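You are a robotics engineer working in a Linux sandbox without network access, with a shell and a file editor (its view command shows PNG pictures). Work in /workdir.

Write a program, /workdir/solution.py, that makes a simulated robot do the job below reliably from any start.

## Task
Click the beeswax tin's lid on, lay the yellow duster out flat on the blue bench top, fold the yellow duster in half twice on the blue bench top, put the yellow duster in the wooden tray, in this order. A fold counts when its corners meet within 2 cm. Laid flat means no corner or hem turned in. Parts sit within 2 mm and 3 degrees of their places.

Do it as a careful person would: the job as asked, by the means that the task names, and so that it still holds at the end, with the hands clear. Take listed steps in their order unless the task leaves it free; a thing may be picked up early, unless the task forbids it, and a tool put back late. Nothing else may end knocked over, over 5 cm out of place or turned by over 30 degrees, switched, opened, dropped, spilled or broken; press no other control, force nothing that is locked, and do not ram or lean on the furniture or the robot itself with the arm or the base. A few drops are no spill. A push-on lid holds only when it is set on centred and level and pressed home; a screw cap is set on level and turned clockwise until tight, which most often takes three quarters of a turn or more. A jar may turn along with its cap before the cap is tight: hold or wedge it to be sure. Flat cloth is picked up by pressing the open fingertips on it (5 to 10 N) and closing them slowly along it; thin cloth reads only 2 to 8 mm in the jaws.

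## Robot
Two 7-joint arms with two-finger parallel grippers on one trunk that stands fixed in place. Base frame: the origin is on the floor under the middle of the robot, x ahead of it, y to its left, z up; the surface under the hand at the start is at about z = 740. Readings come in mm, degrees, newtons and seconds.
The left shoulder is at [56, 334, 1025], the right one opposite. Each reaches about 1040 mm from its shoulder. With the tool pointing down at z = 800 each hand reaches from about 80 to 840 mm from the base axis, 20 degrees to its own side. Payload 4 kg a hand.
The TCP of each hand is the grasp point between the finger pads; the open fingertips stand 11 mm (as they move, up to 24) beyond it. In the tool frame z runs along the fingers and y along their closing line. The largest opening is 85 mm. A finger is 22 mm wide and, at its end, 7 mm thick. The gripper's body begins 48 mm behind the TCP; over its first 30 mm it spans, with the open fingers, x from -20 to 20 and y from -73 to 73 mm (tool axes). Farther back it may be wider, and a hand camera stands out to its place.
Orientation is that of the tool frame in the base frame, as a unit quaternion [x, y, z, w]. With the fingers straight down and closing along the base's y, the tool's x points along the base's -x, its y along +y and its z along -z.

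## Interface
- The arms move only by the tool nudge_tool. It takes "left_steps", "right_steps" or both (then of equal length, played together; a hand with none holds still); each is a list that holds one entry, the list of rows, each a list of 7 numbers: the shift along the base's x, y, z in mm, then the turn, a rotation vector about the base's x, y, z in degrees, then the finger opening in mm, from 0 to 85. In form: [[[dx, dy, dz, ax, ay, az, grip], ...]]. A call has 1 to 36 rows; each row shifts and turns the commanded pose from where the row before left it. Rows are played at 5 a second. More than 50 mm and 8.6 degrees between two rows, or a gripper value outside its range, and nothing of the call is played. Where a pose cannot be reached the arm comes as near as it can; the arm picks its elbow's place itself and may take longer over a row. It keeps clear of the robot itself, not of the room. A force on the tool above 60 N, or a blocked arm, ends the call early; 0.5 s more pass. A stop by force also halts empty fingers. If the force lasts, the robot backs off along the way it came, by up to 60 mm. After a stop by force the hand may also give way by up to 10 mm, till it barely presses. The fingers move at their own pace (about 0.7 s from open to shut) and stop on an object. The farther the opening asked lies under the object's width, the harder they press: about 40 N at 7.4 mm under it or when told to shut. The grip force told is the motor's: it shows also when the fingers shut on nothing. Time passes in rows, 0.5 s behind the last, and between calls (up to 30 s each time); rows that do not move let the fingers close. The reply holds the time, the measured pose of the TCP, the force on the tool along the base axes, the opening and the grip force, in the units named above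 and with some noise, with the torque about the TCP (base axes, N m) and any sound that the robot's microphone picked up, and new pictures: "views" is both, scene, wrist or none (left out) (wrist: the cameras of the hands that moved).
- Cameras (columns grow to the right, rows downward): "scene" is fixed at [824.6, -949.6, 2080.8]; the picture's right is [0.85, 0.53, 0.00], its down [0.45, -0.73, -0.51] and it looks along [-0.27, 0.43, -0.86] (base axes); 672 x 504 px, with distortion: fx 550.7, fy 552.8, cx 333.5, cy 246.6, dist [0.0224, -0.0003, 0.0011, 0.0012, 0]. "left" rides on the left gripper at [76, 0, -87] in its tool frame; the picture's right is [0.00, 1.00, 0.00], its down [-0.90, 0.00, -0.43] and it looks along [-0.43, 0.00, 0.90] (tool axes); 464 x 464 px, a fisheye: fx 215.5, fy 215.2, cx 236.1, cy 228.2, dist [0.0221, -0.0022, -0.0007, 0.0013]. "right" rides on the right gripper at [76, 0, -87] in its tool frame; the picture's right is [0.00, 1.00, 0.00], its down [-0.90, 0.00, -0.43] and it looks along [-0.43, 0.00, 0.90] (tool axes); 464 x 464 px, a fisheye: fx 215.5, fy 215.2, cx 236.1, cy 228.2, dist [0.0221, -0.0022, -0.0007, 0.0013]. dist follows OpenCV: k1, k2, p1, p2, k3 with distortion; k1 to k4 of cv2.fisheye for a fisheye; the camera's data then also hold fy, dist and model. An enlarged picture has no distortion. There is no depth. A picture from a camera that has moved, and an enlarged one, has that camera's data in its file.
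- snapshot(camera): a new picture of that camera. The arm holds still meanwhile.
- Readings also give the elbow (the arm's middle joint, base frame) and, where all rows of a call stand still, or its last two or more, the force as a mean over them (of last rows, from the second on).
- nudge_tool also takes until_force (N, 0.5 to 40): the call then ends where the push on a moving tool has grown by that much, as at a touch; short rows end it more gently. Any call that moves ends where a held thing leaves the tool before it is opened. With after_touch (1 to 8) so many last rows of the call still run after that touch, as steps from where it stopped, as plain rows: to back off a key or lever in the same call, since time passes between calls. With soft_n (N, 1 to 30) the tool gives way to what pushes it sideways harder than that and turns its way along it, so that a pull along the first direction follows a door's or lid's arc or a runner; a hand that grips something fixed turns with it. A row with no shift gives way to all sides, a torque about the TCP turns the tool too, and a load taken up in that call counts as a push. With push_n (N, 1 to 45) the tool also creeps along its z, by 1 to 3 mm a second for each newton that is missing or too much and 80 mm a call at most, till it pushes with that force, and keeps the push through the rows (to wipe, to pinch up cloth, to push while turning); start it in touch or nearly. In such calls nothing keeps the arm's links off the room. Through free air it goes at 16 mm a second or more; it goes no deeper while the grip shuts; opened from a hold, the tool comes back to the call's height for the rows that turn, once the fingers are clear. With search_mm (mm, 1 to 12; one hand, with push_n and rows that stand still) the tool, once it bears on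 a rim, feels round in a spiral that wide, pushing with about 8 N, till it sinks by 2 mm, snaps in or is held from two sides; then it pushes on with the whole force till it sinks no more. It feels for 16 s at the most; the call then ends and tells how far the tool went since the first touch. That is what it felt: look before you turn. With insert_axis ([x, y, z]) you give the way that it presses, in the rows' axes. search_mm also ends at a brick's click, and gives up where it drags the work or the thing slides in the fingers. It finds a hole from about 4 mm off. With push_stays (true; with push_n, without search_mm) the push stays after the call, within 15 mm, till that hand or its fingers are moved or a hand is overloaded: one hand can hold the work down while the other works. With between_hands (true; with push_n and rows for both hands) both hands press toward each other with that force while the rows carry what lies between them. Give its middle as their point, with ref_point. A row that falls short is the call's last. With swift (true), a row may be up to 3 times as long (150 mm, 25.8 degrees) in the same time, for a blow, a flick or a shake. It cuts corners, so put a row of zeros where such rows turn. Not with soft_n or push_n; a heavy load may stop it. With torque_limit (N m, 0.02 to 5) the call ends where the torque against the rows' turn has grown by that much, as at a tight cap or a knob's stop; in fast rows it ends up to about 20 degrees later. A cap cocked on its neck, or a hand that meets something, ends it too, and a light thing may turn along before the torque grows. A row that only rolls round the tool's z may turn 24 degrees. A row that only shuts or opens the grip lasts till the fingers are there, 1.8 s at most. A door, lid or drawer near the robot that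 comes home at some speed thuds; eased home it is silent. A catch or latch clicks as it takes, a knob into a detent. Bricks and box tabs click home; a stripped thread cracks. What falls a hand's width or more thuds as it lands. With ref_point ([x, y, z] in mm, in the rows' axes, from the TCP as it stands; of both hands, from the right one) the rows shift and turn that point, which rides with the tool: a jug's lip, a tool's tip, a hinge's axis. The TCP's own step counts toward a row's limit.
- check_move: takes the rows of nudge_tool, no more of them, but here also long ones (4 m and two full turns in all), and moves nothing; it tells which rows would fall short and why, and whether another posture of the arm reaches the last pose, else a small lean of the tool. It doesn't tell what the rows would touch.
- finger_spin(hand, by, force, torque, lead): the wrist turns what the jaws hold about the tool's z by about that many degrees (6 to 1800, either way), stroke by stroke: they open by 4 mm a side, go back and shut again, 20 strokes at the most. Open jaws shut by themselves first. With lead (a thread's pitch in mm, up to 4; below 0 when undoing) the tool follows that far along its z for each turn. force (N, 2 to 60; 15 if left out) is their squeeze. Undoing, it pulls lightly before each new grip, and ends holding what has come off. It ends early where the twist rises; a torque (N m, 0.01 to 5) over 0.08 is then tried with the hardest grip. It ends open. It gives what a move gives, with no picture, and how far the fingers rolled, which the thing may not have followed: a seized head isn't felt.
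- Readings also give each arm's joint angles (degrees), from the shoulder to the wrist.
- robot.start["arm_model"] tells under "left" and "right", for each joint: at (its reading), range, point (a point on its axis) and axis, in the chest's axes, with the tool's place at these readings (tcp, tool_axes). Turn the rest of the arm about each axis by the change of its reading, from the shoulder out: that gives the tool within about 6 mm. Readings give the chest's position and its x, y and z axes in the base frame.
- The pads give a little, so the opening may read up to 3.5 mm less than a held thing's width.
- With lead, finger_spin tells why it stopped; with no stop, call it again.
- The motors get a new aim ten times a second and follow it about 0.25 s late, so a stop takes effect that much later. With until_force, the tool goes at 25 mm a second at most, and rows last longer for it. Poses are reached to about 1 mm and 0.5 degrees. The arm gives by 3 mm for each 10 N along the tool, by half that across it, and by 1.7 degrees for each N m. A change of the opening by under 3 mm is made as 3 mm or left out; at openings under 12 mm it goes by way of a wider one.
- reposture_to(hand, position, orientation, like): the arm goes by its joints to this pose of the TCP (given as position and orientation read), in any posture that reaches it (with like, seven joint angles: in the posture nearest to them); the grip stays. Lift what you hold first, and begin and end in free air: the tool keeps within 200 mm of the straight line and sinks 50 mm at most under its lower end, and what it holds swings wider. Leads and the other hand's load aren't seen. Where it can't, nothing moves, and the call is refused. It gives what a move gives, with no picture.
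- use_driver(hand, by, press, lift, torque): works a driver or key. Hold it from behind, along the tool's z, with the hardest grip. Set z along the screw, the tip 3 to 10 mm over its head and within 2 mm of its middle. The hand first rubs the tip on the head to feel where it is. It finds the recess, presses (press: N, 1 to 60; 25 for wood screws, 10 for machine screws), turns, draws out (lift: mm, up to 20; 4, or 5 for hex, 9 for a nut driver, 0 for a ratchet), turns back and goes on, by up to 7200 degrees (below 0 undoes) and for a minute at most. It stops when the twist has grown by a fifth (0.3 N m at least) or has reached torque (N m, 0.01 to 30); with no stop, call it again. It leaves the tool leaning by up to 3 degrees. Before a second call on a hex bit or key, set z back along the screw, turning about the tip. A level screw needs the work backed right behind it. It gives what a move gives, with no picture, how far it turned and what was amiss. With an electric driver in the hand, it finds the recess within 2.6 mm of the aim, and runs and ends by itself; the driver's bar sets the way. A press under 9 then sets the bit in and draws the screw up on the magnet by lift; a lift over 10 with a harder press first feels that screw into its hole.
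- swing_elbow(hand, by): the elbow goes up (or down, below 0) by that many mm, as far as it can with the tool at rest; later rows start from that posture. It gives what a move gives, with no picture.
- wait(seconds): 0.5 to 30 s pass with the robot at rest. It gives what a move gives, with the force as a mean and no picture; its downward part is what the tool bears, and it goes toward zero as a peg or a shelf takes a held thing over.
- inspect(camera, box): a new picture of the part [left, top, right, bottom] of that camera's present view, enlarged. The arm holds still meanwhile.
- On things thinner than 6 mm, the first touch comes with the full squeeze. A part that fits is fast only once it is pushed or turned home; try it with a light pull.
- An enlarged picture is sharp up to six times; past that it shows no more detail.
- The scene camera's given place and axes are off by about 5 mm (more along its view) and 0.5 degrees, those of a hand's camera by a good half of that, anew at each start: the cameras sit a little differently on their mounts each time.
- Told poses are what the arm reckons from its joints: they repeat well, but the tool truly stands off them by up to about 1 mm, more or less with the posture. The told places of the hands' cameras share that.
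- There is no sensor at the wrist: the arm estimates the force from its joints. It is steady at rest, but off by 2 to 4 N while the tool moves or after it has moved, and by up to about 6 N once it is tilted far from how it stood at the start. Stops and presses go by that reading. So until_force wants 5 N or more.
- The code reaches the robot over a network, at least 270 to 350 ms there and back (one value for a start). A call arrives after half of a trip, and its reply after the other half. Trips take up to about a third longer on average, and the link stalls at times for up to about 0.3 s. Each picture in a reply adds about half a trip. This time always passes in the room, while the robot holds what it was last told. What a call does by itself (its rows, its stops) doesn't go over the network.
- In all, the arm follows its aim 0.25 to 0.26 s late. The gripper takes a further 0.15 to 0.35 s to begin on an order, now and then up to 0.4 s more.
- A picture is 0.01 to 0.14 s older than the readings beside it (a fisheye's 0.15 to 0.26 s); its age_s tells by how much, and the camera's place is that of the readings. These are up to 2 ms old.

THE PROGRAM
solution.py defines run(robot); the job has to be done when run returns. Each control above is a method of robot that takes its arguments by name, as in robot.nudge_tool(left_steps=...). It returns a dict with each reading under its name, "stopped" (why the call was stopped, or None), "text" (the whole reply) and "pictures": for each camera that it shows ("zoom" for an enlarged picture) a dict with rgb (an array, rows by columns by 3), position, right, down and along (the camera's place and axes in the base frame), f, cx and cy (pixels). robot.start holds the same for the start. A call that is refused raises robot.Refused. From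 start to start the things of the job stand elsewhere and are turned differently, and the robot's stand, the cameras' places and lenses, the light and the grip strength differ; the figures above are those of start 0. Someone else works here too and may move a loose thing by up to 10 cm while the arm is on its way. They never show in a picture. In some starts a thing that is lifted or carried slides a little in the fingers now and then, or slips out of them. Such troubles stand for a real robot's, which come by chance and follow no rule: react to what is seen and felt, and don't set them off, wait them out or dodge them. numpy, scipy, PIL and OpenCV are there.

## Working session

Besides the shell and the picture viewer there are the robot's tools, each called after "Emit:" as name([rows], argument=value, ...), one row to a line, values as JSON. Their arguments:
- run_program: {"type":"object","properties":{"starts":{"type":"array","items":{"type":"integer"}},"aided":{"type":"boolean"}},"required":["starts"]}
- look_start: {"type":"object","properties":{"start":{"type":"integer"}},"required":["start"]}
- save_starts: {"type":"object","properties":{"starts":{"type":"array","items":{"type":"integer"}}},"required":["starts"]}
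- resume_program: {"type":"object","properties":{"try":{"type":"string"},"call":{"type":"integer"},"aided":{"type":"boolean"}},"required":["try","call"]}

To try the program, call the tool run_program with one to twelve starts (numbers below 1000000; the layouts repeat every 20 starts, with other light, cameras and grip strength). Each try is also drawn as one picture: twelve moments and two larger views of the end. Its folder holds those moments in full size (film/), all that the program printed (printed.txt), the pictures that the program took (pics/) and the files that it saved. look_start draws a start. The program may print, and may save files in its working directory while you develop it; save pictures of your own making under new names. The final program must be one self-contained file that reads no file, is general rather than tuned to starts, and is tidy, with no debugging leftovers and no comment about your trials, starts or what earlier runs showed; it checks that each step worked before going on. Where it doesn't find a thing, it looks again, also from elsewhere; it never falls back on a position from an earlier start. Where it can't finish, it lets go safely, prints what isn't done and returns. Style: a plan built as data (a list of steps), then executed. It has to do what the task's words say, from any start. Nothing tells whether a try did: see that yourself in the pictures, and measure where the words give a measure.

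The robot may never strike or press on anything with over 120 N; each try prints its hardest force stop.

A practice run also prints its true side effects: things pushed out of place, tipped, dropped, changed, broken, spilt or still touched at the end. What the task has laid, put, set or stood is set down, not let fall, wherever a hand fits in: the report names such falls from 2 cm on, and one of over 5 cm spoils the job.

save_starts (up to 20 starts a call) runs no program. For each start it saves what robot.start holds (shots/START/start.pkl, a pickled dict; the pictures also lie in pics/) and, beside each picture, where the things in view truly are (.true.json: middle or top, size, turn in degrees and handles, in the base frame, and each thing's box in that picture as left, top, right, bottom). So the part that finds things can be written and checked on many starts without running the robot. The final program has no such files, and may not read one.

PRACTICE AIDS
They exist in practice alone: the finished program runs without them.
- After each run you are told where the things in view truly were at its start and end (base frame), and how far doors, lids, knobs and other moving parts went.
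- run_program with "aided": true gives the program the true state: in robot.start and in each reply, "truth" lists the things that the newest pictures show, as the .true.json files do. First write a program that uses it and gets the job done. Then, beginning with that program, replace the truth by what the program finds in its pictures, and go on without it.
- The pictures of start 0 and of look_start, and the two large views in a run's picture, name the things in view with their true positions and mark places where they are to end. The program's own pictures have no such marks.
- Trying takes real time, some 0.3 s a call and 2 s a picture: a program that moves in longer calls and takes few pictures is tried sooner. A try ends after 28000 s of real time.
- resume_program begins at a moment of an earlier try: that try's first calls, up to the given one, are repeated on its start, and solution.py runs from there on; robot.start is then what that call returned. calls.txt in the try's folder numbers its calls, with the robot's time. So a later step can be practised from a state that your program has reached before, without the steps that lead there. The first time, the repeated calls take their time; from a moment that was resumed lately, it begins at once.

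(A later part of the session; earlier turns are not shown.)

```bash
cd /workdir/dev; cat x5.py; cat go.sh; cat mk.sh; cat dbg.py; ls
```

```text
def show(st,tag,hand='left'):
    st.snapshot(hand)
    c=np.array(TRUTH['yellow duster']['own_corners'],float)[[2,3,0,1]]
    print(tag,'t',st.state['time'],'gap',st.gap('right'),st.squeeze('right'),'corners',c.astype(int).tolist(),'rel',np.round((c-c.mean(0))[:,:2].T).tolist(),'max %.0f'%max(norm(a-b) for a in c for b in c))
def scene(st,tag,m,w=50):
    pic=SC[0]; u=project(pic,m)
    box=[int(v) for v in np.clip([u[0]-w,u[1]-w*.75,u[0]+w,u[1]+w*.75],0,[671,503,671,503])]
    im=st.call('inspect',camera='scene',box=box)['pictures']['zoom']['rgb']; SPY[1]+=1
    cv2.imwrite(f"x_s{SPY[1]:02d}_{tag}.jpg",im[...,::-1])
def side(st,tag,x,y):
    pic=st.snapshot('left')
    z=st.enlarge('left',pic,np.array([[x-55,y,740],[x+55,y,740],[x,y,812.]]))
    SPY[1]+=1; cv2.imwrite(f"x_s{SPY[1]:02d}_{tag}.jpg",z['rgb'][::-1,::-1,::-1])
    c=np.array(TRUTH['yellow duster']['own_corners'],float)[[2,3,0,1]]
    print(tag,'gap',st.gap('right'),st.squeeze('right'),'x',c[:,0].tolist(),'h %.1f'%st.height('right'))
SC=[]
def trial(robot,depth=74,opening=80.,slant=0,lead=.5,push=7.5,along=0,stage=None,tilt=0,peek=False,crease=0,strokes=[]):
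    st=Station(robot); R=['right']; st.strongest=35
    SC.append(st.call('snapshot',camera='scene')['pictures']['scene'])
    for h in HANDS: st.gains[h]*=white_balance(st.snapshot(h))
    B=Bench([st.snapshot(h) for h in HANDS]); B.front=330.; B.ends=np.array([-608.,588])
    w=heading(180); spine=np.array([546.,42+along]); point=spine+w*depth
    mid=point-w*opening*lead
    lean=np.array([0,float(slant)])
    P=Pose(above(mid,4-0.0014*opening**2+0.19*abs(slant)),90.,lean)
    st.opening['right']=opening; st.opening['left']=85.
    V=Pose(np.array([point[0]+15,215,768.]),90.,np.array([0,-48.]))
    if crease:
        st.opening['right']=78.
        C=lambda dy,h: Pose(above(spine+w*9+[0,dy],h),0.,np.zeros(2))
        st.move({'right':[C(-30,120),C(-30,30)],'left':[V.shifted(UP*90),V]},[300,200],16); side(st,'before',point[0]+15,125)
        for dy in (0,-30,30):
            st.move({'right':[C(dy,30)]}); st.lower({'right':C(dy,-6)},10.); st.stay(R,4,push_n=crease)
            if dy==0: side(st,'pressed',point[0]+15,125)
            st.lift(R,35)
        side(st,'creased',point[0]+15,125); print('top',TRUTH['yellow duster']['top_z'],TRUTH['yellow duster']['corners'])
        st.opening['right']=opening
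        st.move({'right':[P.shifted(UP*50),P.shifted(UP*30)]},200,16)
    else: st.move({'right':[P.shifted(UP*90),P.shifted(UP*30)],'left':[V.shifted(UP*90),V] if peek else [parked('left')]*2},[300,200],16)
    st.lower({'right':P},10.); st.stay(R,5,push_n=push)
    shares=((0.35,1),(0.35,-1),(0.2,1),(0.08,-1),(0.02,1),(0,-1))
    to=stage or 0.
    if peek: side(st,'pinned',point[0]+15,125)
    st.opening['right']=to
    st.play({'right':[[*(w*(opening-to)*lead*s),0.1*k,0,0,0,to] for s,k in shares]},push_n=push)
    if not stage and st.gap('right')>20: st.stay(R,4,push_n=push)
    if peek: side(st,'shut',point[0]+15,125)
    if stage:
        Q=st.pose('right'); g=st.gap('right')
        foot=Q.tip-np.r_[w,0]*(g/2+4)
        t=np.radians(tilt); ax=np.r_[w*np.cos(t),np.sin(t)]
        Q2=Pose(foot+ax*(g/2+4)+UP*3,90.,lean+w*tilt)
        st.move({'right':[Q2]},60,6)
        if peek: side(st,'tilted',point[0]+15,125)
        st.opening['right']=0.
        st.play({'right':[[*(-ax*(g-5)/2*s),0,0,0,0] for s in (0,0.3,0.5,0.2,0,0)]})
        if peek: side(st,'squeezed',point[0]+15,125)
    else:
        st.play({'right':[[0,0,4+0.3*push,0,0,0,0],[0]*7]})
    for _ in range(2):
        if st.squeeze('right')<26:
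            st.stay(R,1,max(st.gap('right')+.5,4.)); st.stay(R,1,0.)
    if peek:
        side(st,'held',point[0]+15,125)
        st.move({'left':[V.shifted(UP*120)]},300,16)
    tray=np.array([486.,-325]); way=heading(-94); gate=tray-way*170
    def at(xy,h,share,ln=0.):
        a=-94*share; Rm=Rotation.from_euler('z',a,degrees=True)
        return Pose(above(xy,h+0.19*abs(slant)),90+a,Rm.apply(np.r_[lean+w*max(tilt,ln),0])[:2])
    route=[at(point+(gate-point)*p,h,s) for p,h,s in ((0,30,0),(.35,34,.5),(.7,52,.85),(1,85,1))]+[at(tray-way*80,85,1)]
    end=tray+way*(165/2-depth+20)
    route+=[at(end-way*20,41,1,18),at(end,23,1,22)]
    st.play(st.rows({'right':route},180.,12.))
    st.stay(R,1,st.gap('right')+20)
    st.move({'right':[st.pose('right').shifted(np.r_[way*34,10])]},80); st.lift(R)
    st.bench=B; L=Laundry(st); L.place=tray
    for kind,h,over,back,press,op in strokes:
        L.seen=None; D=L.look(); show(st,'LOOK','right'); scene(st,'end',np.r_[tray+[30,30],760],45)
        T=find_tray(L.picture,D.centre); print('   seen',D.corner_spread(),'top',TRUTH['yellow duster']['top_z'],T)
        ways=[heading(T.yaw+a) for a in (0,90,180,270)]; o=D.outline
        hemmed=[D.hemmed[o@a>(o@a).max()-14].mean() for a in ways]
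        k=max(range(4),key=lambda i:hemmed[i]+hemmed[i-1]); a,b=sorted((ways[k],ways[k-1]),key=lambda a:-abs(a[1]))
        if kind=='side': a,b=b,a
        u=(o-T.centre)@a; v=(o-T.centre)@b
        vc=v.max()-20-op/2-4; hem=u[abs(v-vc)<op/2+10].max(); print('   hem',hem,'vc',vc)
        S=lambda uu,vv,hh: Pose(above(T.centre+a*(uu-11)+b*vv,5+hh-(0.0014*op**2-1)),yaw_for('right',tray,b),np.zeros(2))
        st.opening['right']=op; u0=min(hem,116)-back
        st.move({'right':[S(u0,vc,120),S(u0,vc,30)]},[300,200],16)
        st.lower({'right':S(u0,vc,0)},6.); st.stay(R,3,push_n=press); print('   pressed',st.height('right'),st.state['right_force'])
        d=S(116-over,vc-h,0).tip-S(u0,vc,0).tip
        st.play(st.rows({'right':[st.pose('right').shifted(d)]},30.,8.),push_n=press); print('   slid',st.height('right'),st.state['right_force']); scene(st,'slid',np.r_[tray+a*70+b*70,760],30)
        st.lift(R,70)
    L.seen=None; D=L.look(); show(st,'END','right'); scene(st,'end',np.r_[tray+[30,30],760],45); print('   seen',D.corner_spread(),'top',TRUTH['yellow duster']['top_z'])
def run(robot):
    try: trial(robot,**PAR)
    except Exception: print(traceback.format_exc())
#!/bin/bash
cd /workdir/dev; echo "PAR=dict($1)" > par.py; ./mk.sh core.py see.py plan.py job.py draw.py dbg.py ${2:-x5.py} par.py; python3 -m py_compile ../solution.py
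#!/bin/bash
cd /workdir/dev; cat "$@" > ../solution.py


# ======== development only
import os, pickle, time, inspect as _insp, traceback
np.set_printoptions(precision=1, suppress=True, linewidth=200)
LOG=open('log.txt','w'); TRUTH={}; COUNT=[0,0]; LAST={}
def log(*a): print(*a,file=LOG,flush=True)
def cloth():
    t=TRUTH.get('yellow duster')
    if t and 'own_corners' in t:
        c=np.array(t['own_corners']); d=[int(round(norm(c[i]-c[j]))) for i,j in ((0,1),(1,2),(2,3),(3,0),(0,2),(1,3))]
        log('   cloth',c.astype(int).tolist(),'top',t['top_z'],'open',t['lies_open'],'DIST',d)
_call=Arms.call
def _logged(self,control,**kw):
    for t in self.state.get('truth') or []: TRUTH.setdefault(t['name'],t)
    who=next((f.function for f in _insp.stack(0)[1:] if f.function not in ('call','play','move','stay','can_move','lower','lift','<lambda>','<listcomp>','<dictcomp>')),'')
    COUNT[1]+=1
    rep=_call(self,control,**kw); L=self.state
    for t in rep.get('truth') or []: TRUTH[t['name']]=t
    if control=='check_move': log('   check:',' | '.join(l[:200] for l in rep['text'].split('\n') if not l.startswith(('left_','right_','chest','time'))))
    elif control in ('snapshot','inspect'): LAST[control]=next(iter(rep['pictures'].values()))
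    else:
        log(f"[{who}] t={L['time']} #{COUNT[1]} real={time.time()%10000:.0f}",*[f"{h[0]}:{L[h+'_position']} F{L[h+'_force']} T{L[h+'_ft_torque']} g{L[h+'_finger_gap']}/{L[h+'_grip_force']}" for h in HANDS],*[np.round(L[h+'_joint angles']).astype(int) for h in HANDS])
        for l in rep.get('text','').split('\n'):
            if not l.startswith(('left_','right_','chest','time')) and l.strip() and 'allow a turn' not in l: log('     >',l[:260])
    return rep
Arms.call=_logged
def frame(im,size=560):
    k=min(1,size/max(im.shape[:2])); im=cv2.resize(im,None,fx=k,fy=k); o=np.zeros((size,size,3),np.uint8); o[:im.shape[0],:im.shape[1]]=im; return o
def hook(cls,name,after=None,before=None):
    f=getattr(cls,name)
    def g(self,*a,**k):
        if before:
            try: before(self,*a,**k)
            except Exception: log(traceback.format_exc())
        r=f(self,*a,**k)
        if after:
            try: after(self,r,*a,**k)
            except Exception: log(traceback.format_exc())
        return r
    setattr(cls,name,g)
_tv=TopView.__init__
def _tvi(self,pictures,*a,**k): _tv(self,pictures,*a,**k); self._src=(pictures,a,k)
TopView.__init__=_tvi
def _look(self,D):
    if D is LAST.get('D'): return
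    LAST['D']=D; c=D.corners(); COUNT[0]+=1; LAST['n']=f'x{COUNT[0]:03d}_look'
    log('   SEEN %s #%d area %.2f hemmed %.2f flaps %s flat %d once %d twice %d'%(LAST['n'],COUNT[1],D.area/DUSTER**2,D.hemmed.mean(),[int(norm(a-b)) for a,b in D.flaps()],D.lies_open(),D.folded_once(),D.folded_twice()),norm(c-np.roll(c,1,0)),c.ravel()); cloth()
    if D.area>0.8*DUSTER**2: log('   WORST',D.worst_corner(),self.last)
    if D.area<0.33*DUSTER**2: log('   SPREAD %.0f'%min(D.corner_spread(),999))
    b=self.station.bench
    pickle.dump((D.view._src,dict(front=b.front,ends=b.ends,tin=b.tin,bare=b.bare,distances=b.distances),dict(TRUTH)),open(LAST['n']+'.pkl','wb'))
    cv2.imwrite(LAST['n']+'.png',frame(draw(D))[...,::-1])
hook(Laundry,'look',_look)
def _carry(self,c,_):
    log('   CARRY',LAST.get('kind'),'turn %.0f width %.0f'%(c.turn,c.width or 0),*[f'{h} bite {b.point} az {azimuth(b.way):.0f} yaw {c.poses[h].yaw:.0f} lean {c.poses[h].lean} -> {c.route[-1][h].tip} yaw {c.route[-1][h].yaw:.0f};' for h,b in c.bites.items()])
    cv2.imwrite(LAST['n']+'.png',frame(draw(LAST['D'],[(b.span()[0],b.span()[-1]) for b in c.bites.values()]))[...,::-1])
    LAST['carry']=c
hook(Laundry,'first_possible',_carry)
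SPY=[False,0]
def spy(L,tag):
    if not SPY[0]: return
    st=L.station; c=LAST['carry']; m=np.mean([st.pose(h).tip for h in c.bites],axis=0); m[2]=(m[2]+BENCH)/2
    u=project(st.robot.start['pictures']['scene'] if 'scene' in st.robot.start['pictures'] else SCENE[0],m); w=75 if max(norm(o) for o in c.offsets.values())>100 else 55
    box=[int(v) for v in np.clip([u[0]-w,u[1]-w*.75,u[0]+w,u[1]+w*.75],0,[671,503,671,503])]
    im=st.call('inspect',camera='scene',box=box)['pictures']['zoom']['rgb']; SPY[1]+=1
    cv2.imwrite(f"{LAST['n'][:4]}_s{SPY[1]:02d}_{tag}.jpg",im[...,::-1]); log('   SPY',tag); cloth()
SCENE=[]
def wrist(L):
    if LAST.get('kind')=='fold_again':
        st=L.station; pickle.dump(({h:st.snapshot(h) for h in HANDS},{h:tuple(st.pose(h)) for h in HANDS},dict(TRUTH)),open(LAST['n'][:4]+'_wrist.pk','wb'))
hook(Laundry,'pinch',lambda s,r,*a,**k: (spy(s,'pinch'),wrist(s)))
hook(Laundry,'follow',lambda s,r,*a: spy(s,'landed'))
for name in ('fold_once','fold_again','put_away','spread','slide_in','smooth'):
    hook(Laundry,name,None,lambda s,*a,name=name: (SPY.__setitem__(0,name in SPIED),LAST.__setitem__('kind',name)))
SPIED=['fold_again','put_away']
hook(Laundry,'smooth',None,lambda s,D: log('   CARRY smooth turn 0 width 0'))
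hook(Laundry,'stretch',lambda s,r,c: log('   STRETCH taut',r,'width %.0f'%c.width))
hook(Laundry,'set_down',None,lambda s,c,*a: log('   LAY','forward' if c.ahead[0]<-.99 and len(c.bites)==2 else 'other'))
hook(Station,'reposture',lambda s,r,h,p: log('   REPOSTURE',h))
hook(Laundry,'has_moved',lambda s,r,*a: log('   MOVED?',r))
hook(Laundry,'find_tray',lambda s,r: log('   TRAY',r,TRUTH.get('duster tray')))
hook(Laundry,'is_put_away',lambda s,r,D: log('   IN TRAY',r))
def tt(n): return (TRUTH.get(n) or {}).get('centre'),(TRUTH.get(n) or {}).get('tilt')
hook(Tin,'look',lambda s,r: log('   TINLOOK',r,'true',tt('beeswax tin'),tt('beeswax lid')))
hook(Tin,'sight',lambda s,r,p,h,l: log('   SIGHT lettered',l,r[0],'true',tt('beeswax lid' if l else 'beeswax tin')))
hook(Tin,'seat',lambda s,r,p: log('   SEAT',r))
hook(Tin,'press_home',lambda s,r,p: log('   TOP',r))
hook(Station,'calibrate',lambda s,r,h,*a: log('   CALIB',h,s.camera_error.get(h)))
hook(Station,'survey',lambda s,r,_: log('   BENCH',s.bench.front,s.bench.ends,s.gains,TRUTH.get('blue bench top')))
hook(Station,'make_safe',None,lambda s: log('   SETBACK',traceback.format_exc().strip().split('\n')[-1]))
class Cap(Exception): pass
CAP=[1e9]
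_run=run
def _capped(self):
    if self.station.state['time']>CAP[0]: raise Cap()
def caphook(name):
    f=getattr(Laundry,name)
    def g(self,*a,**k): _capped(self); return f(self,*a,**k)
    setattr(Laundry,name,g)
caphook('spread')
hook(Laundry,'put_away',lambda s,r,D: spy(s,'end'))
def run(robot):
    try: _run(robot)
    except Cap: print('CAP')
    except Exception: print(traceback.format_exc()); log(traceback.format_exc())
big.py
brief.py
colors.py
core.py
d.png
dbg.py
draw.py
e1.py
e2.py
e3.py
e4.py
e5.py
ed.py
f.sh
go.sh
heaps.py
job.py
kin.py
lb.sh
ld.py
lg.sh
lg2.sh
log.txt
looks.py
m2.py
mk.sh
mock.py
multi.py
old
old2
old3
old4
old5
old6
old7
old8
old9
par.py
pic.py
plan.py
res.py
s.png
s1.png
s2.png
scene0.png
scene12.png
scene18.png
scene6.png
see.py
sh.py
sheet.py
show.py
sj.py
sm.py
st.py
t1.py
t10.py
t11.py
t12.py
t13.py
t14.py
t15.py
t16.py
t17.py
t18.py
t19.py
t2.py
t20.py
t21.py
t22.py
t23.py
t24.py
t25.py
t26.py
t27.py
t28.py
t29.py
t3.py
t30.py
t31.py
t32.py
t33.py
t4.py
t5.py
t6.py
t7.py
t8.py
t9.py
tv.py
v025
x5.py
xp.py
xp2.py
xp3.py
```

```bash
cd /workdir; ls runs | tail -30; cat runs/052*/printed.txt | tail -30; cat dev/t14.py; cat dev/t20.py
```

```text
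045_start51
046_start52
046_start53
046_start54
046_start55
046_start56
046_start57
046_start58
046_start59
046_start60
046_start61
046_start62
046_start63
047_start64
047_start65
047_start66
047_start67
047_start68
047_start69
047_start70
047_start71
047_start72
047_start73
047_start74
047_start75
048_start41
049_start41
050_start41
051_start41
052_start41
LOOK t 267.5 gap 85.3 0.0 corners [[572, -267, 748], [560, -250, 750], [564, -248, 748], [565, -249, 746]] rel [[7.0, -5.0, -1.0, -0.0], [-14.0, 4.0, 6.0, 4.0]] max 21
   seen 29.746277974043828 top 782.0 Tray(centre=array([ 486.3, -321.6]), yaw=-4, match=0.703906238079071)
   hem 84.49708482657869 vc 51.44598814418789
   pressed 10.400045960887269 [-0.1, 0.1, 3.4]
   slid 10.200598300346769 [-1.0, -4.1, 4.2]
LOOK t 282.6 gap 84.8 0.2 corners [[578, -223, 760], [551, -213, 749], [566, -214, 748], [567, -214, 746]] rel [[12.0, -14.0, 0.0, 2.0], [-7.0, 3.0, 2.0, 2.0]] max 31
   seen 36.07413843327834 top 775.0 Tray(centre=array([ 487.1, -317.4]), yaw=-4, match=0.7027344107627869)
   hem 121.94797474192018 vc 56.61932162390421
   pressed 10.400230094338667 [-0.1, -0.1, 3.5]
   slid 10.40004602365616 [1.1, -1.5, 3.2]
END t 296.5 gap 84.8 0.1 corners [[571, -213, 752], [552, -209, 749], [562, -210, 747], [564, -210, 746]] rel [[9.0, -10.0, -0.0, 2.0], [-2.0, 2.0, 0.0, 0.0]] max 20
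   seen 26.772248409880294 top 775.0
from ld import *
import os
np.set_printoptions(precision=0)
R=[];ims=[];L=[]
for f in sorted(glob.glob('/workdir/runs/04[2-9]_start*/x*look.pkl')):
    _,_,T=pickle.load(open(f,'rb')); t=T['yellow duster']; c=np.array(t['own_corners']); d=max(norm(a-b) for a in c for b in c)
    if d<66:
        D,B,T=ld(f); R.append((d,f,D))
for d,f,D in sorted(R,key=lambda r:r[0]):
    s=D.corner_spread(); print(f.split('/')[-2][:3],lab(f),'true %.0f'%d,'tray' if D.centre[1]<-280 else 'bench',np.round(s).tolist() if np.ndim(s) else s,'twice',D.folded_twice(),'area %.2f'%(D.area/DUSTER**2))
    ims.append(draw(D)); L.append(lab(f)+' %.0f'%d)
grid(ims,8,(235,235),L)
import re,glob,ast,numpy as np,sys
np.set_printoptions(precision=0,suppress=True,linewidth=200)
def cl(l): return np.array(ast.literal_eval(l.split('cloth ')[1].split(' top')[0]),float)
def mx(c): return np.linalg.norm(c[:,None]-c[None],axis=-1).max()
for run in sys.argv[1:]:
  for d in sorted(glob.glob(f'/workdir/runs/{run}_start*')):
    L=open(d+'/log.txt').read().split('\n'); cur=None; order=None
    for i,l in enumerate(L):
        if 'cloth [[' in l and 'SEEN' in L[i-1]: cur=cl(l); n=L[i-1].split()[1][1:4]
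        if 'CARRY' not in l and 'STROKE' not in l: continue
        kind=l.split()[1]; j=next((k for k in range(i,len(L)) if 'SEEN' in L[k]),None)
        if j is None: continue
        res3=cl(L[j+1]); res=res3[:,:2]; sp=L[j+2].split()[-1] if 'SPREAD' in L[j+2] else ''
        if 'STROKE' in l and order:
            tr=np.array(re.search(r'trail \[(.*?)\]',l)[1].split(),float); sd=np.array(re.search(r'side \[(.*?)\]',l.split('trail')[1])[1].split(),float)
            ch=(res-cur[:,:2])[order]
            print(d[-11:],n,'        stroke',*l.split()[1:4],'moved len',ch@tr,'side',ch@sd,'z',res3[order,2],'=> %.0f'%mx(res3),'seen',sp); continue
        if kind not in('fold_once','fold_again','put_away'): continue
        turn=float(l.split()[3]); a=np.radians(turn); Rm=np.array([[np.cos(a),-np.sin(a)],[np.sin(a),np.cos(a)]])
        t=(cur[:,:2]-cur[:,:2].mean(0))@Rm.T; D=np.linalg.norm(res[:,None]-res[None],axis=-1)
        if kind=='fold_once':
            outer=t[:,0]<0; print(d[-11:],n,'fold 1: top-bottom x %.0f'%(res[outer,0].mean()-res[~outer,0].mean()),'=> %.0f'%np.sort(D,axis=1)[:,1].max())
        elif kind=='fold_again':
            up=t[:,0]<0; side=(1 if turn<0 else -1)
            try: order=[int(np.flatnonzero((up==u)&(outer==o))[0]) for u,o in((1,1),(1,0),(0,0),(0,1))]
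            except IndexError: continue
            e=(res-res.mean(0))[order]*[-1,side]
            print(d[-11:],n,'  fold 2 length',e[:,0],'out',e[:,1],'z',res3[order,2],'=> %.0f'%mx(res3),'seen',sp)
        elif order:
            e=(res-res.mean(0))[order]; b=t[order]
            print(d[-11:],n,'     tray turn %.0f'%turn,'length',e[:,1],'out',e[:,0],'change',(e-b)[:,1],'side change',(e-b)[:,0],'z',res3[order,2],'=> %.0f'%mx(res3),'seen',sp)
```

```bash
cd /workdir/dev; python3 t20.py 045 046 047 2>&1 | cut -c1-220
```

```text
045_start40 006 fold 1: top-bottom x -32 => 66
045_start40 011 fold 1: top-bottom x 14 => 30
045_start41 005 fold 1: top-bottom x -1 => 4
045_start41 006   fold 2 length [-0.  6.  2. -8.] out [ 5. -8. -2.  4.] z [748. 742. 741. 741.] => 18 seen 9
045_start41 007      tray turn -93 length [-14.   4.   4.   5.] out [10. -6. -2. -0.] change [-13.  -3.   3.  13.] side change [ 4.  1. -1. -4.] z [748. 749. 748. 746.] => 24 seen 35
045_start42 006 fold 1: top-bottom x 0 => 4
045_start42 007   fold 2 length [ -2.  -3.  15. -10.] out [ 10.   8. -15.  -3.] z [742. 741. 741. 741.] => 30 seen 26
045_start42 008      tray turn -13 length [ -4.  -5. -20.  30.] out [ -4.  -1. -19.  23.] change [-14. -12.  -9.  35.] side change [-8. -5. -1. 14.] z [749. 747. 746. 749.] => 65 seen 70
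045_start43 011 fold 1: top-bottom x 0 => 3
045_start43 012   fold 2 length [-6.  7.  5. -7.] out [-1. -1. -5.  7.] z [748. 750. 748. 741.] => 18 seen 14
045_start43 013      tray turn -3 length [ -4.  -8. -11.  22.] out [ 6. -9. -7.  9.] change [-2. -7. -6. 16.] side change [ 1. -1. -1.  2.] z [751. 754. 752. 749.] => 37 seen 53
045_start44 009 fold 1: top-bottom x 2 => 7
045_start44 010   fold 2 length [ -2.  12.  -0. -10.] out [ 0.  0. -3.  2.] z [745. 741. 742. 741.] => 21 seen 7
045_start44 011      tray turn -94 length [-8.  7.  1.  0.] out [-2. -1. -4.  6.] change [-6. -4.  1. 10.] side change [-2. -2. -1.  5.] z [752. 749. 748. 747.] => 15 seen 14
045_start45 007 fold 1: top-bottom x -1 => 5
045_start45 008   fold 2 length [-2. -4. 13. -6.] out [  9.   7. -13.  -4.] z [747. 741. 741. 741.] => 27 seen 30
045_start45 009      tray turn -89 length [-8. -7. 11.  3.] out [ 10.   8. -10.  -9.] change [-6. -3. -1. 10.] side change [ 1.  1.  3. -5.] z [752. 746. 746. 746.] => 28 seen 42
045_start46 005 fold 1: top-bottom x -0 => 2
045_start46 006   fold 2 length [ 4.  3. -1. -6.] out [ 1.  1. -3.  2.] z [746. 744. 742. 741.] => 11 seen 3
045_start46 007      tray turn -97 length [-20.   6.   6.   8.] out [-3. -0.  4. -0.] change [-24.   3.   7.  14.] side change [-3.  0.  1.  2.] z [751. 768. 765. 765.] => 31 seen 76
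045_start47 008 fold 1: top-bottom x 1 => 4
045_start47 009   fold 2 length [-13.  24.  25. -35.] out [ 38. -38. -39.  40.] z [746. 751. 741. 741.] => 99 seen 68
045_start48 005 fold 1: top-bottom x -18 => 75
045_start49 008 fold 1: top-bottom x 4 => 11
045_start49 009   fold 2 length [-1.  3. -2. -1.] out [ 18.  13. -15. -15.] z [749. 750. 743. 741.] => 34 seen 46
045_start50 005 fold 1: top-bottom x -0 => 3
045_start50 006   fold 2 length [-8.  4.  6. -0.] out [12. -4. -4. -4.] z [742. 742. 741. 741.] => 21 seen 28
045_start50 007      tray turn -0 length [ 3. -1. -1. -0.] out [ 2. -2. -2.  3.] change [-9.  2.  3.  3.] side change [-7.  1.  3.  2.] z [752. 748. 747. 746.] => 8 seen 15
045_start51 008 fold 1: top-bottom x -1 => 4
045_start51 009   fold 2 length [-20.  26.  24. -30.] out [ 32. -44. -34.  44.] z [743. 749. 742. 741.] => 105 seen 64
046_start52 010 fold 1: top-bottom x 0 => 7
046_start52 011   fold 2 length [-2.  7. -0. -5.] out [ 0. -4.  3.  0.] z [746. 743. 742. 741.] => 13 seen 7
046_start52 012      tray turn -89 length [-15.   5.   4.   5.] out [ 6. -4.  0. -2.] change [-13.  -2.   4.  10.] side change [ 6. -1. -3. -3.] z [748. 749. 747. 746.] => 23 seen 24
046_start52 013         stroke len -14 3.5 moved len [-13. -13. -13. -13.] side [0. 1. 1. 1.] z [748. 750. 747. 746.] => 23 seen 23
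046_start52 014         stroke side -10 3.5 moved len [2. 1. 1. 1.] side [ -9.  -9. -10. -10.] z [748. 750. 747. 746.] => 24 seen 26
046_start52 015         stroke len 10 8.0 moved len [8. 8. 8. 8.] side [-3. -4. -3. -3.] z [748. 749. 747. 746.] => 24 seen 26
046_start52 016         stroke side 10 8.0 moved len [-1. -1. -1. -1.] side [7. 8. 8. 8.] z [748. 749. 747. 746.] => 24 seen 23
046_start53 006 fold 1: top-bottom x 16 => 27
046_start53 010 fold 1: top-bottom x -4 => 13
046_start53 011   fold 2 length [ -7.  -6.  28. -15.] out [ 15.  -5. -28.  18.] z [748. 752. 741. 744.] => 63 seen 75
046_start54 005 fold 1: top-bottom x 0 => 1
046_start54 006   fold 2 length [ -3.  -3.  19. -13.] out [  8.   8. -22.   6.] z [746. 745. 747. 741.] => 44 seen 46
046_start54 011 fold 1: top-bottom x 2 => 12
046_start54 012   fold 2 length [-3. -2. 15. -9.] out [  7.   5. -14.   2.] z [753. 741. 741. 742.] => 30 seen 24
046_start54 013         stroke len -10 3.5 moved len [-7. -8. -8. -8.] side [1. 0. 1. 1.] z [752. 741. 741. 742.] => 30 seen 26
046_start54 014         stroke side 10 3.5 moved len [-2. -3. -1. -2.] side [8. 8. 8. 7.] z [753. 741. 741. 742.] => 30 seen 27
046_start54 015      tray turn -94 length [-20.  -4.  17.   7.] out [ 14.   4. -11.  -6.] change [-16.  -3.   2.  16.] side change [ 8. -2.  2. -8.] z [758. 746. 746. 746.] => 46 seen 37
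046_start54 016         stroke len -14 3.5 moved len [-12. -13. -12. -12.] side [0. 0. 1. 1.] z [757. 746. 746. 746.] => 47 seen 35
046_start54 017         stroke side -10 3.5 moved len [2. 2. 2. 2.] side [-9. -9. -9. -9.] z [758. 746. 746. 747.] => 47 seen 35
046_start54 018         stroke len 10 8.0 moved len [9. 9. 8. 9.] side [-2. -2. -3. -3.] z [758. 746. 746. 747.] => 47 seen 34
046_start54 019         stroke side 10 8.0 moved len [-3. -2. -1. -2.] side [6. 6. 7. 7.] z [756. 746. 746. 746.] => 46 seen 33
046_start56 007 fold 1: top-bottom x 4 => 11
046_start56 008   fold 2 length [-11.   6.   5.  -1.] out [14. -8. -5. -1.] z [749. 742. 742. 741.] => 29 seen 28
046_start56 009         stroke len -10 3.5 moved len [-14. -11. -10. -11.] side [5. 2. 3. 2.] z [748. 742. 742. 741.] => 24 seen 23
046_start56 010         stroke side 10 3.5 moved len [-3. -3. -2. -2.] side [7. 6. 8. 9.] z [747. 743. 742. 741.] => 23 seen 23
046_start56 011      tray turn -88 length [-11.   4.   4.   4.] out [12. -4. -4. -4.] change [-4. -2.  1.  6.] side change [-1.  2.  1. -2.] z [755. 751. 749. 746.] => 23 seen 39
046_start56 012         stroke len -14 3.5 moved len [-13. -11. -13. -13.] side [5. 2. 1. 1.] z [759. 750. 749. 746.] => 23 seen 38
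046_start56 013         stroke side -10 3.5 moved len [2. 0. 2. 2.] side [-11. -10. -10. -10.] z [755. 750. 749. 746.] => 21 seen 37
046_start56 014         stroke len 10 8.0 moved len [9. 9. 8. 8.] side [-3. -4. -3. -3.] z [755. 750. 749. 746.] => 22 seen 35
046_start56 015         stroke side 10 8.0 moved len [-2. -1. -1.  0.] side [5. 6. 6. 6.] z [755. 750. 749. 746.] => 21 seen 41
046_start57 006 fold 1: top-bottom x -2 => 4
046_start57 007   fold 2 length [ 3.  1.  3. -7.] out [ 2. -2. -2.  2.] z [744. 743. 741. 741.] => 11 seen 7
046_start57 008      tray turn -95 length [-4. -5. -3. 11.] out [ 3. -1. -0. -1.] change [-7. -6. -6. 18.] side change [-0.  0.  2. -2.] z [751. 749. 748. 746.] => 16 seen 16
046_start57 009         stroke len -14 8.0 moved len [-13. -13. -13. -13.] side [0. 0. 0. 0.] z [751. 749. 748. 746.] => 16 seen 16
046_start57 010         stroke side -10 8.0 moved len [0. 0. 0. 0.] side [-8. -9. -8. -8.] z [751. 749. 748. 746.] => 16 seen 15
046_start57 011         stroke len 10 3.5 moved len [10.  9.  9.  9.] side [-2. -1. -2. -2.] z [751. 749. 748. 746.] => 17 seen 16
046_start57 012         stroke side 10 3.5 moved len [-4. -3. -3. -3.] side [9. 8. 9. 9.] z [751. 749. 748. 746.] => 16 seen 15
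046_start58 006 fold 1: top-bottom x -4 => 8
046_start58 007   fold 2 length [-3.  6.  3. -7.] out [ 2. -2. -4.  5.] z [751. 746. 741. 741.] => 16 seen 5
046_start58 008      tray turn -90 length [-3.  4.  1. -3.] out [ 0. -2. -2.  4.] change [ 0. -2. -2.  4.] side change [-1.  1.  2. -1.] z [758. 752. 746. 746.] => 13 seen 5
046_start58 009         stroke len -14 3.5 moved len [-13. -13. -13. -14.] side [1. 1. 2. 1.] z [758. 752. 747. 746.] => 12 seen 5
046_start58 010         stroke side -10 3.5 moved len [2. 2. 2. 2.] side [ -8.  -9. -10.  -9.] z [758. 752. 747. 746.] => 13 seen 11
046_start58 011         stroke len 10 8.0 moved len [9. 9. 9. 9.] side [-3. -3. -2. -2.] z [758. 752. 747. 746.] => 12 seen 11
046_start58 012         stroke side 10 8.0 moved len [-1. -1. -1. -1.] side [7. 8. 7. 7.] z [758. 752. 747. 746.] => 12 seen 5
046_start61 007 fold 1: top-bottom x 6 => 30
046_start61 008   fold 2 length [  6.   6.   4. -15.] out [-2. -3. -1.  7.] z [745. 743. 743. 741.] => 23 seen 13
046_start61 009      tray turn -94 length [ 2.  4.  0. -6.] out [-2. -4.  0.  6.] change [-3. -2. -3.  9.] side change [-1. -1.  1. -0.] z [753. 751. 750. 746.] => 14 seen 10
046_start61 010         stroke len -14 8.0 moved len [-13. -13. -13. -13.] side [-1. -1. -1. -2.] z [753. 751. 750. 746.] => 15 seen 11
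046_start61 011         stroke side -10 8.0 moved len [-1. -1. -1. -2.] side [-10. -10. -10.  -9.] z [753. 751. 750. 746.] => 14 seen 10
046_start61 012         stroke len 10 3.5 moved len [8. 8. 8. 8.] side [-1. -1. -1. -1.] z [752. 751. 750. 746.] => 14 seen 10
046_start61 013         stroke side 10 3.5 moved len [-2. -2. -2. -2.] side [11. 11. 10. 10.] z [753. 751. 751. 746.] => 14 seen 10
046_start62 009 fold 1: top-bottom x 2 => 3
046_start62 010   fold 2 length [ 7.  8. -6. -8.] out [ 4.  4. -8. -2.] z [748. 741. 742. 741.] => 19 seen 12
046_start62 011      tray turn -97 length [ 0. -2. -1.  2.] out [ 6.  8. -8. -6.] change [-6. -9.  5. 10.] side change [ 1.  2. -0. -3.] z [755. 746. 748. 746.] => 17 seen 24
046_start62 012         stroke len -14 3.5 moved len [-14. -14. -14. -14.] side [ 0. -1. -1. -1.] z [756. 746. 748. 746.] => 16 seen 25
046_start62 013         stroke side -10 3.5 moved len [ 1. -0. -0.  0.] side [-10. -10. -10.  -9.] z [754. 746. 748. 746.] => 16 seen 26
046_start62 014         stroke len 10 8.0 moved len [11. 11. 11. 10.] side [-3. -3. -3. -3.] z [756. 746. 748. 746.] => 16 seen 29
046_start62 015         stroke side 10 8.0 moved len [ 1. -0. -0. -0.] side [8. 8. 8. 8.] z [756. 746. 748. 746.] => 16 seen 27
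046_start63 009 fold 1: top-bottom x 5 => 17
046_start63 010   fold 2 length [ -5.  19.  -3. -10.] out [-10.  -5.   6.   9.] z [768. 748. 741. 741.] => 33 seen 16
046_start63 011         stroke len -10 8.0 moved len [-6. -9. -8. -8.] side [ 2. -1.  0. -1.] z [768. 746. 741. 741.] => 36 seen 16
046_start63 012         stroke side 10 8.0 moved len [-3. -2. -2. -3.] side [6. 6. 5. 6.] z [768. 746. 741. 741.] => 35 seen 15
046_start63 013      tray turn -86 length [-18.  14.   0.   3.] out [-18.  -8.  12.  14.] change [-10.  -5.   3.  12.] side change [-6. -3.  5.  4.] z [780. 760. 748. 746.] => 51 seen 42
046_start63 014         stroke len -14 8.0 moved len [-22. -14. -14. -13.] side [-0.  1. -0. -0.] z [766. 757. 748. 746.] => 40 seen 72
046_start63 015         stroke side -10 8.0 moved len [0. 1. 2. 2.] side [-10. -10.  -9.  -9.] z [764. 756. 748. 746.] => 38 seen 72
046_start63 016         stroke len 10 3.5 moved len [10. 10. 10. 10.] side [-3. -2. -2. -2.] z [765. 757. 748. 746.] => 38 seen 71
046_start63 017         stroke side 10 3.5 moved len [-3. -3. -3. -3.] side [7. 8. 8. 8.] z [764. 753. 748. 746.] => 36 seen 70
047_start66 009 fold 1: top-bottom x 2 => 35
047_start66 015 fold 1: top-bottom x 0 => 2
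047_start66 016   fold 2 length [  7.  10.  -1. -16.] out [-4. -4.  4.  4.] z [744. 741. 741. 741.] => 28 seen 10
047_start66 017      tray turn -91 length [  2.   7.   1. -11.] out [-4. -2.  4.  2.] change [-5. -3.  2.  5.] side change [ 1.  2. -1. -2.] z [751. 746. 746. 746.] => 19 seen 11
047_start67 016 fold 1: top-bottom x -0 => 4
047_start67 017   fold 2 length [ 4.  6. -2. -8.] out [-20. -18.  16.  21.] z [749. 748. 744. 741.] => 43 seen 63
047_start68 006 fold 1: top-bottom x -34 => 69
047_start69 006 fold 1: top-bottom x -2 => 4
047_start69 007   fold 2 length [ 3. 10. -5. -8.] out [ 2. -3. -2.  4.] z [748. 741. 742. 741.] => 19 seen 16
047_start70 008 fold 1: top-bottom x 2 => 7
047_start70 009   fold 2 length [  4.  24.  24. -51.] out [ 10. -12.   6.  -6.] z [742. 743. 741. 741.] => 76 seen 36
047_start70 015 fold 1: top-bottom x -2 => 8
047_start70 016   fold 2 length [ 2.  8. -0. -8.] out [ 2.  0. -4.  2.] z [752. 742. 741. 741.] => 16 seen 10
047_start70 017      tray turn -88 length [-10.  10.   1.  -2.] out [ 2. -2. -2.  2.] change [-11.   3.   2.   7.] side change [ 0. -2.  2. -0.] z [756. 747. 747. 746.] => 22 seen 19
047_start71 010 fold 1: top-bottom x 12 => 26
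047_start71 018 fold 1: top-bottom x -2 => 3
047_start71 019   fold 2 length [-10.   5.   5.  -1.] out [ 2. -2. -2.  2.] z [746. 750. 748. 741.] => 16 seen 11
047_start71 020      tray turn -85 length [-8.  4.  4.  0.] out [-2. -2. -0.  4.] change [ 2. -2. -2.  1.] side change [-4.  1.  2.  1.] z [752. 753. 752. 746.] => 11 seen 12
047_start72 007 fold 1: top-bottom x -2 => 4
047_start72 008   fold 2 length [ 2.  4. -0. -6.] out [ 1.  1. -4.  2.] z [756. 744. 742. 741.] => 18 seen 2
047_start72 009      tray turn -92 length [-9.  5.  3.  1.] out [-0.  2. -2.  0.] change [-11.   1.   3.   8.] side change [-2.  1.  2. -1.] z [764. 748. 747. 746.] => 21 seen 21
047_start73 008 fold 1: top-bottom x 1 => 4
047_start73 009   fold 2 length [  0.  12.   4. -17.] out [ -1. -11.   4.   7.] z [744. 744. 741. 741.] => 34 seen 20
047_start73 015 fold 1: top-bottom x 8 => 17
047_start74 008 fold 1: top-bottom x 14 => 34
047_start74 016 fold 1: top-bottom x -3 => 8
047_start74 017   fold 2 length [-10.   6.   7.  -3.] out [ 6. -4. -2.  0.] z [749. 744. 742. 742.] => 20 seen 10
047_start74 018      tray turn -88 length [-20.  -2.   9.  12.] out [ 0.  0. -2.  1.] change [-10.  -8.   2.  15.] side change [-6.  4.  1.  1.] z [756. 751. 749. 748.] => 33 seen 69
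```

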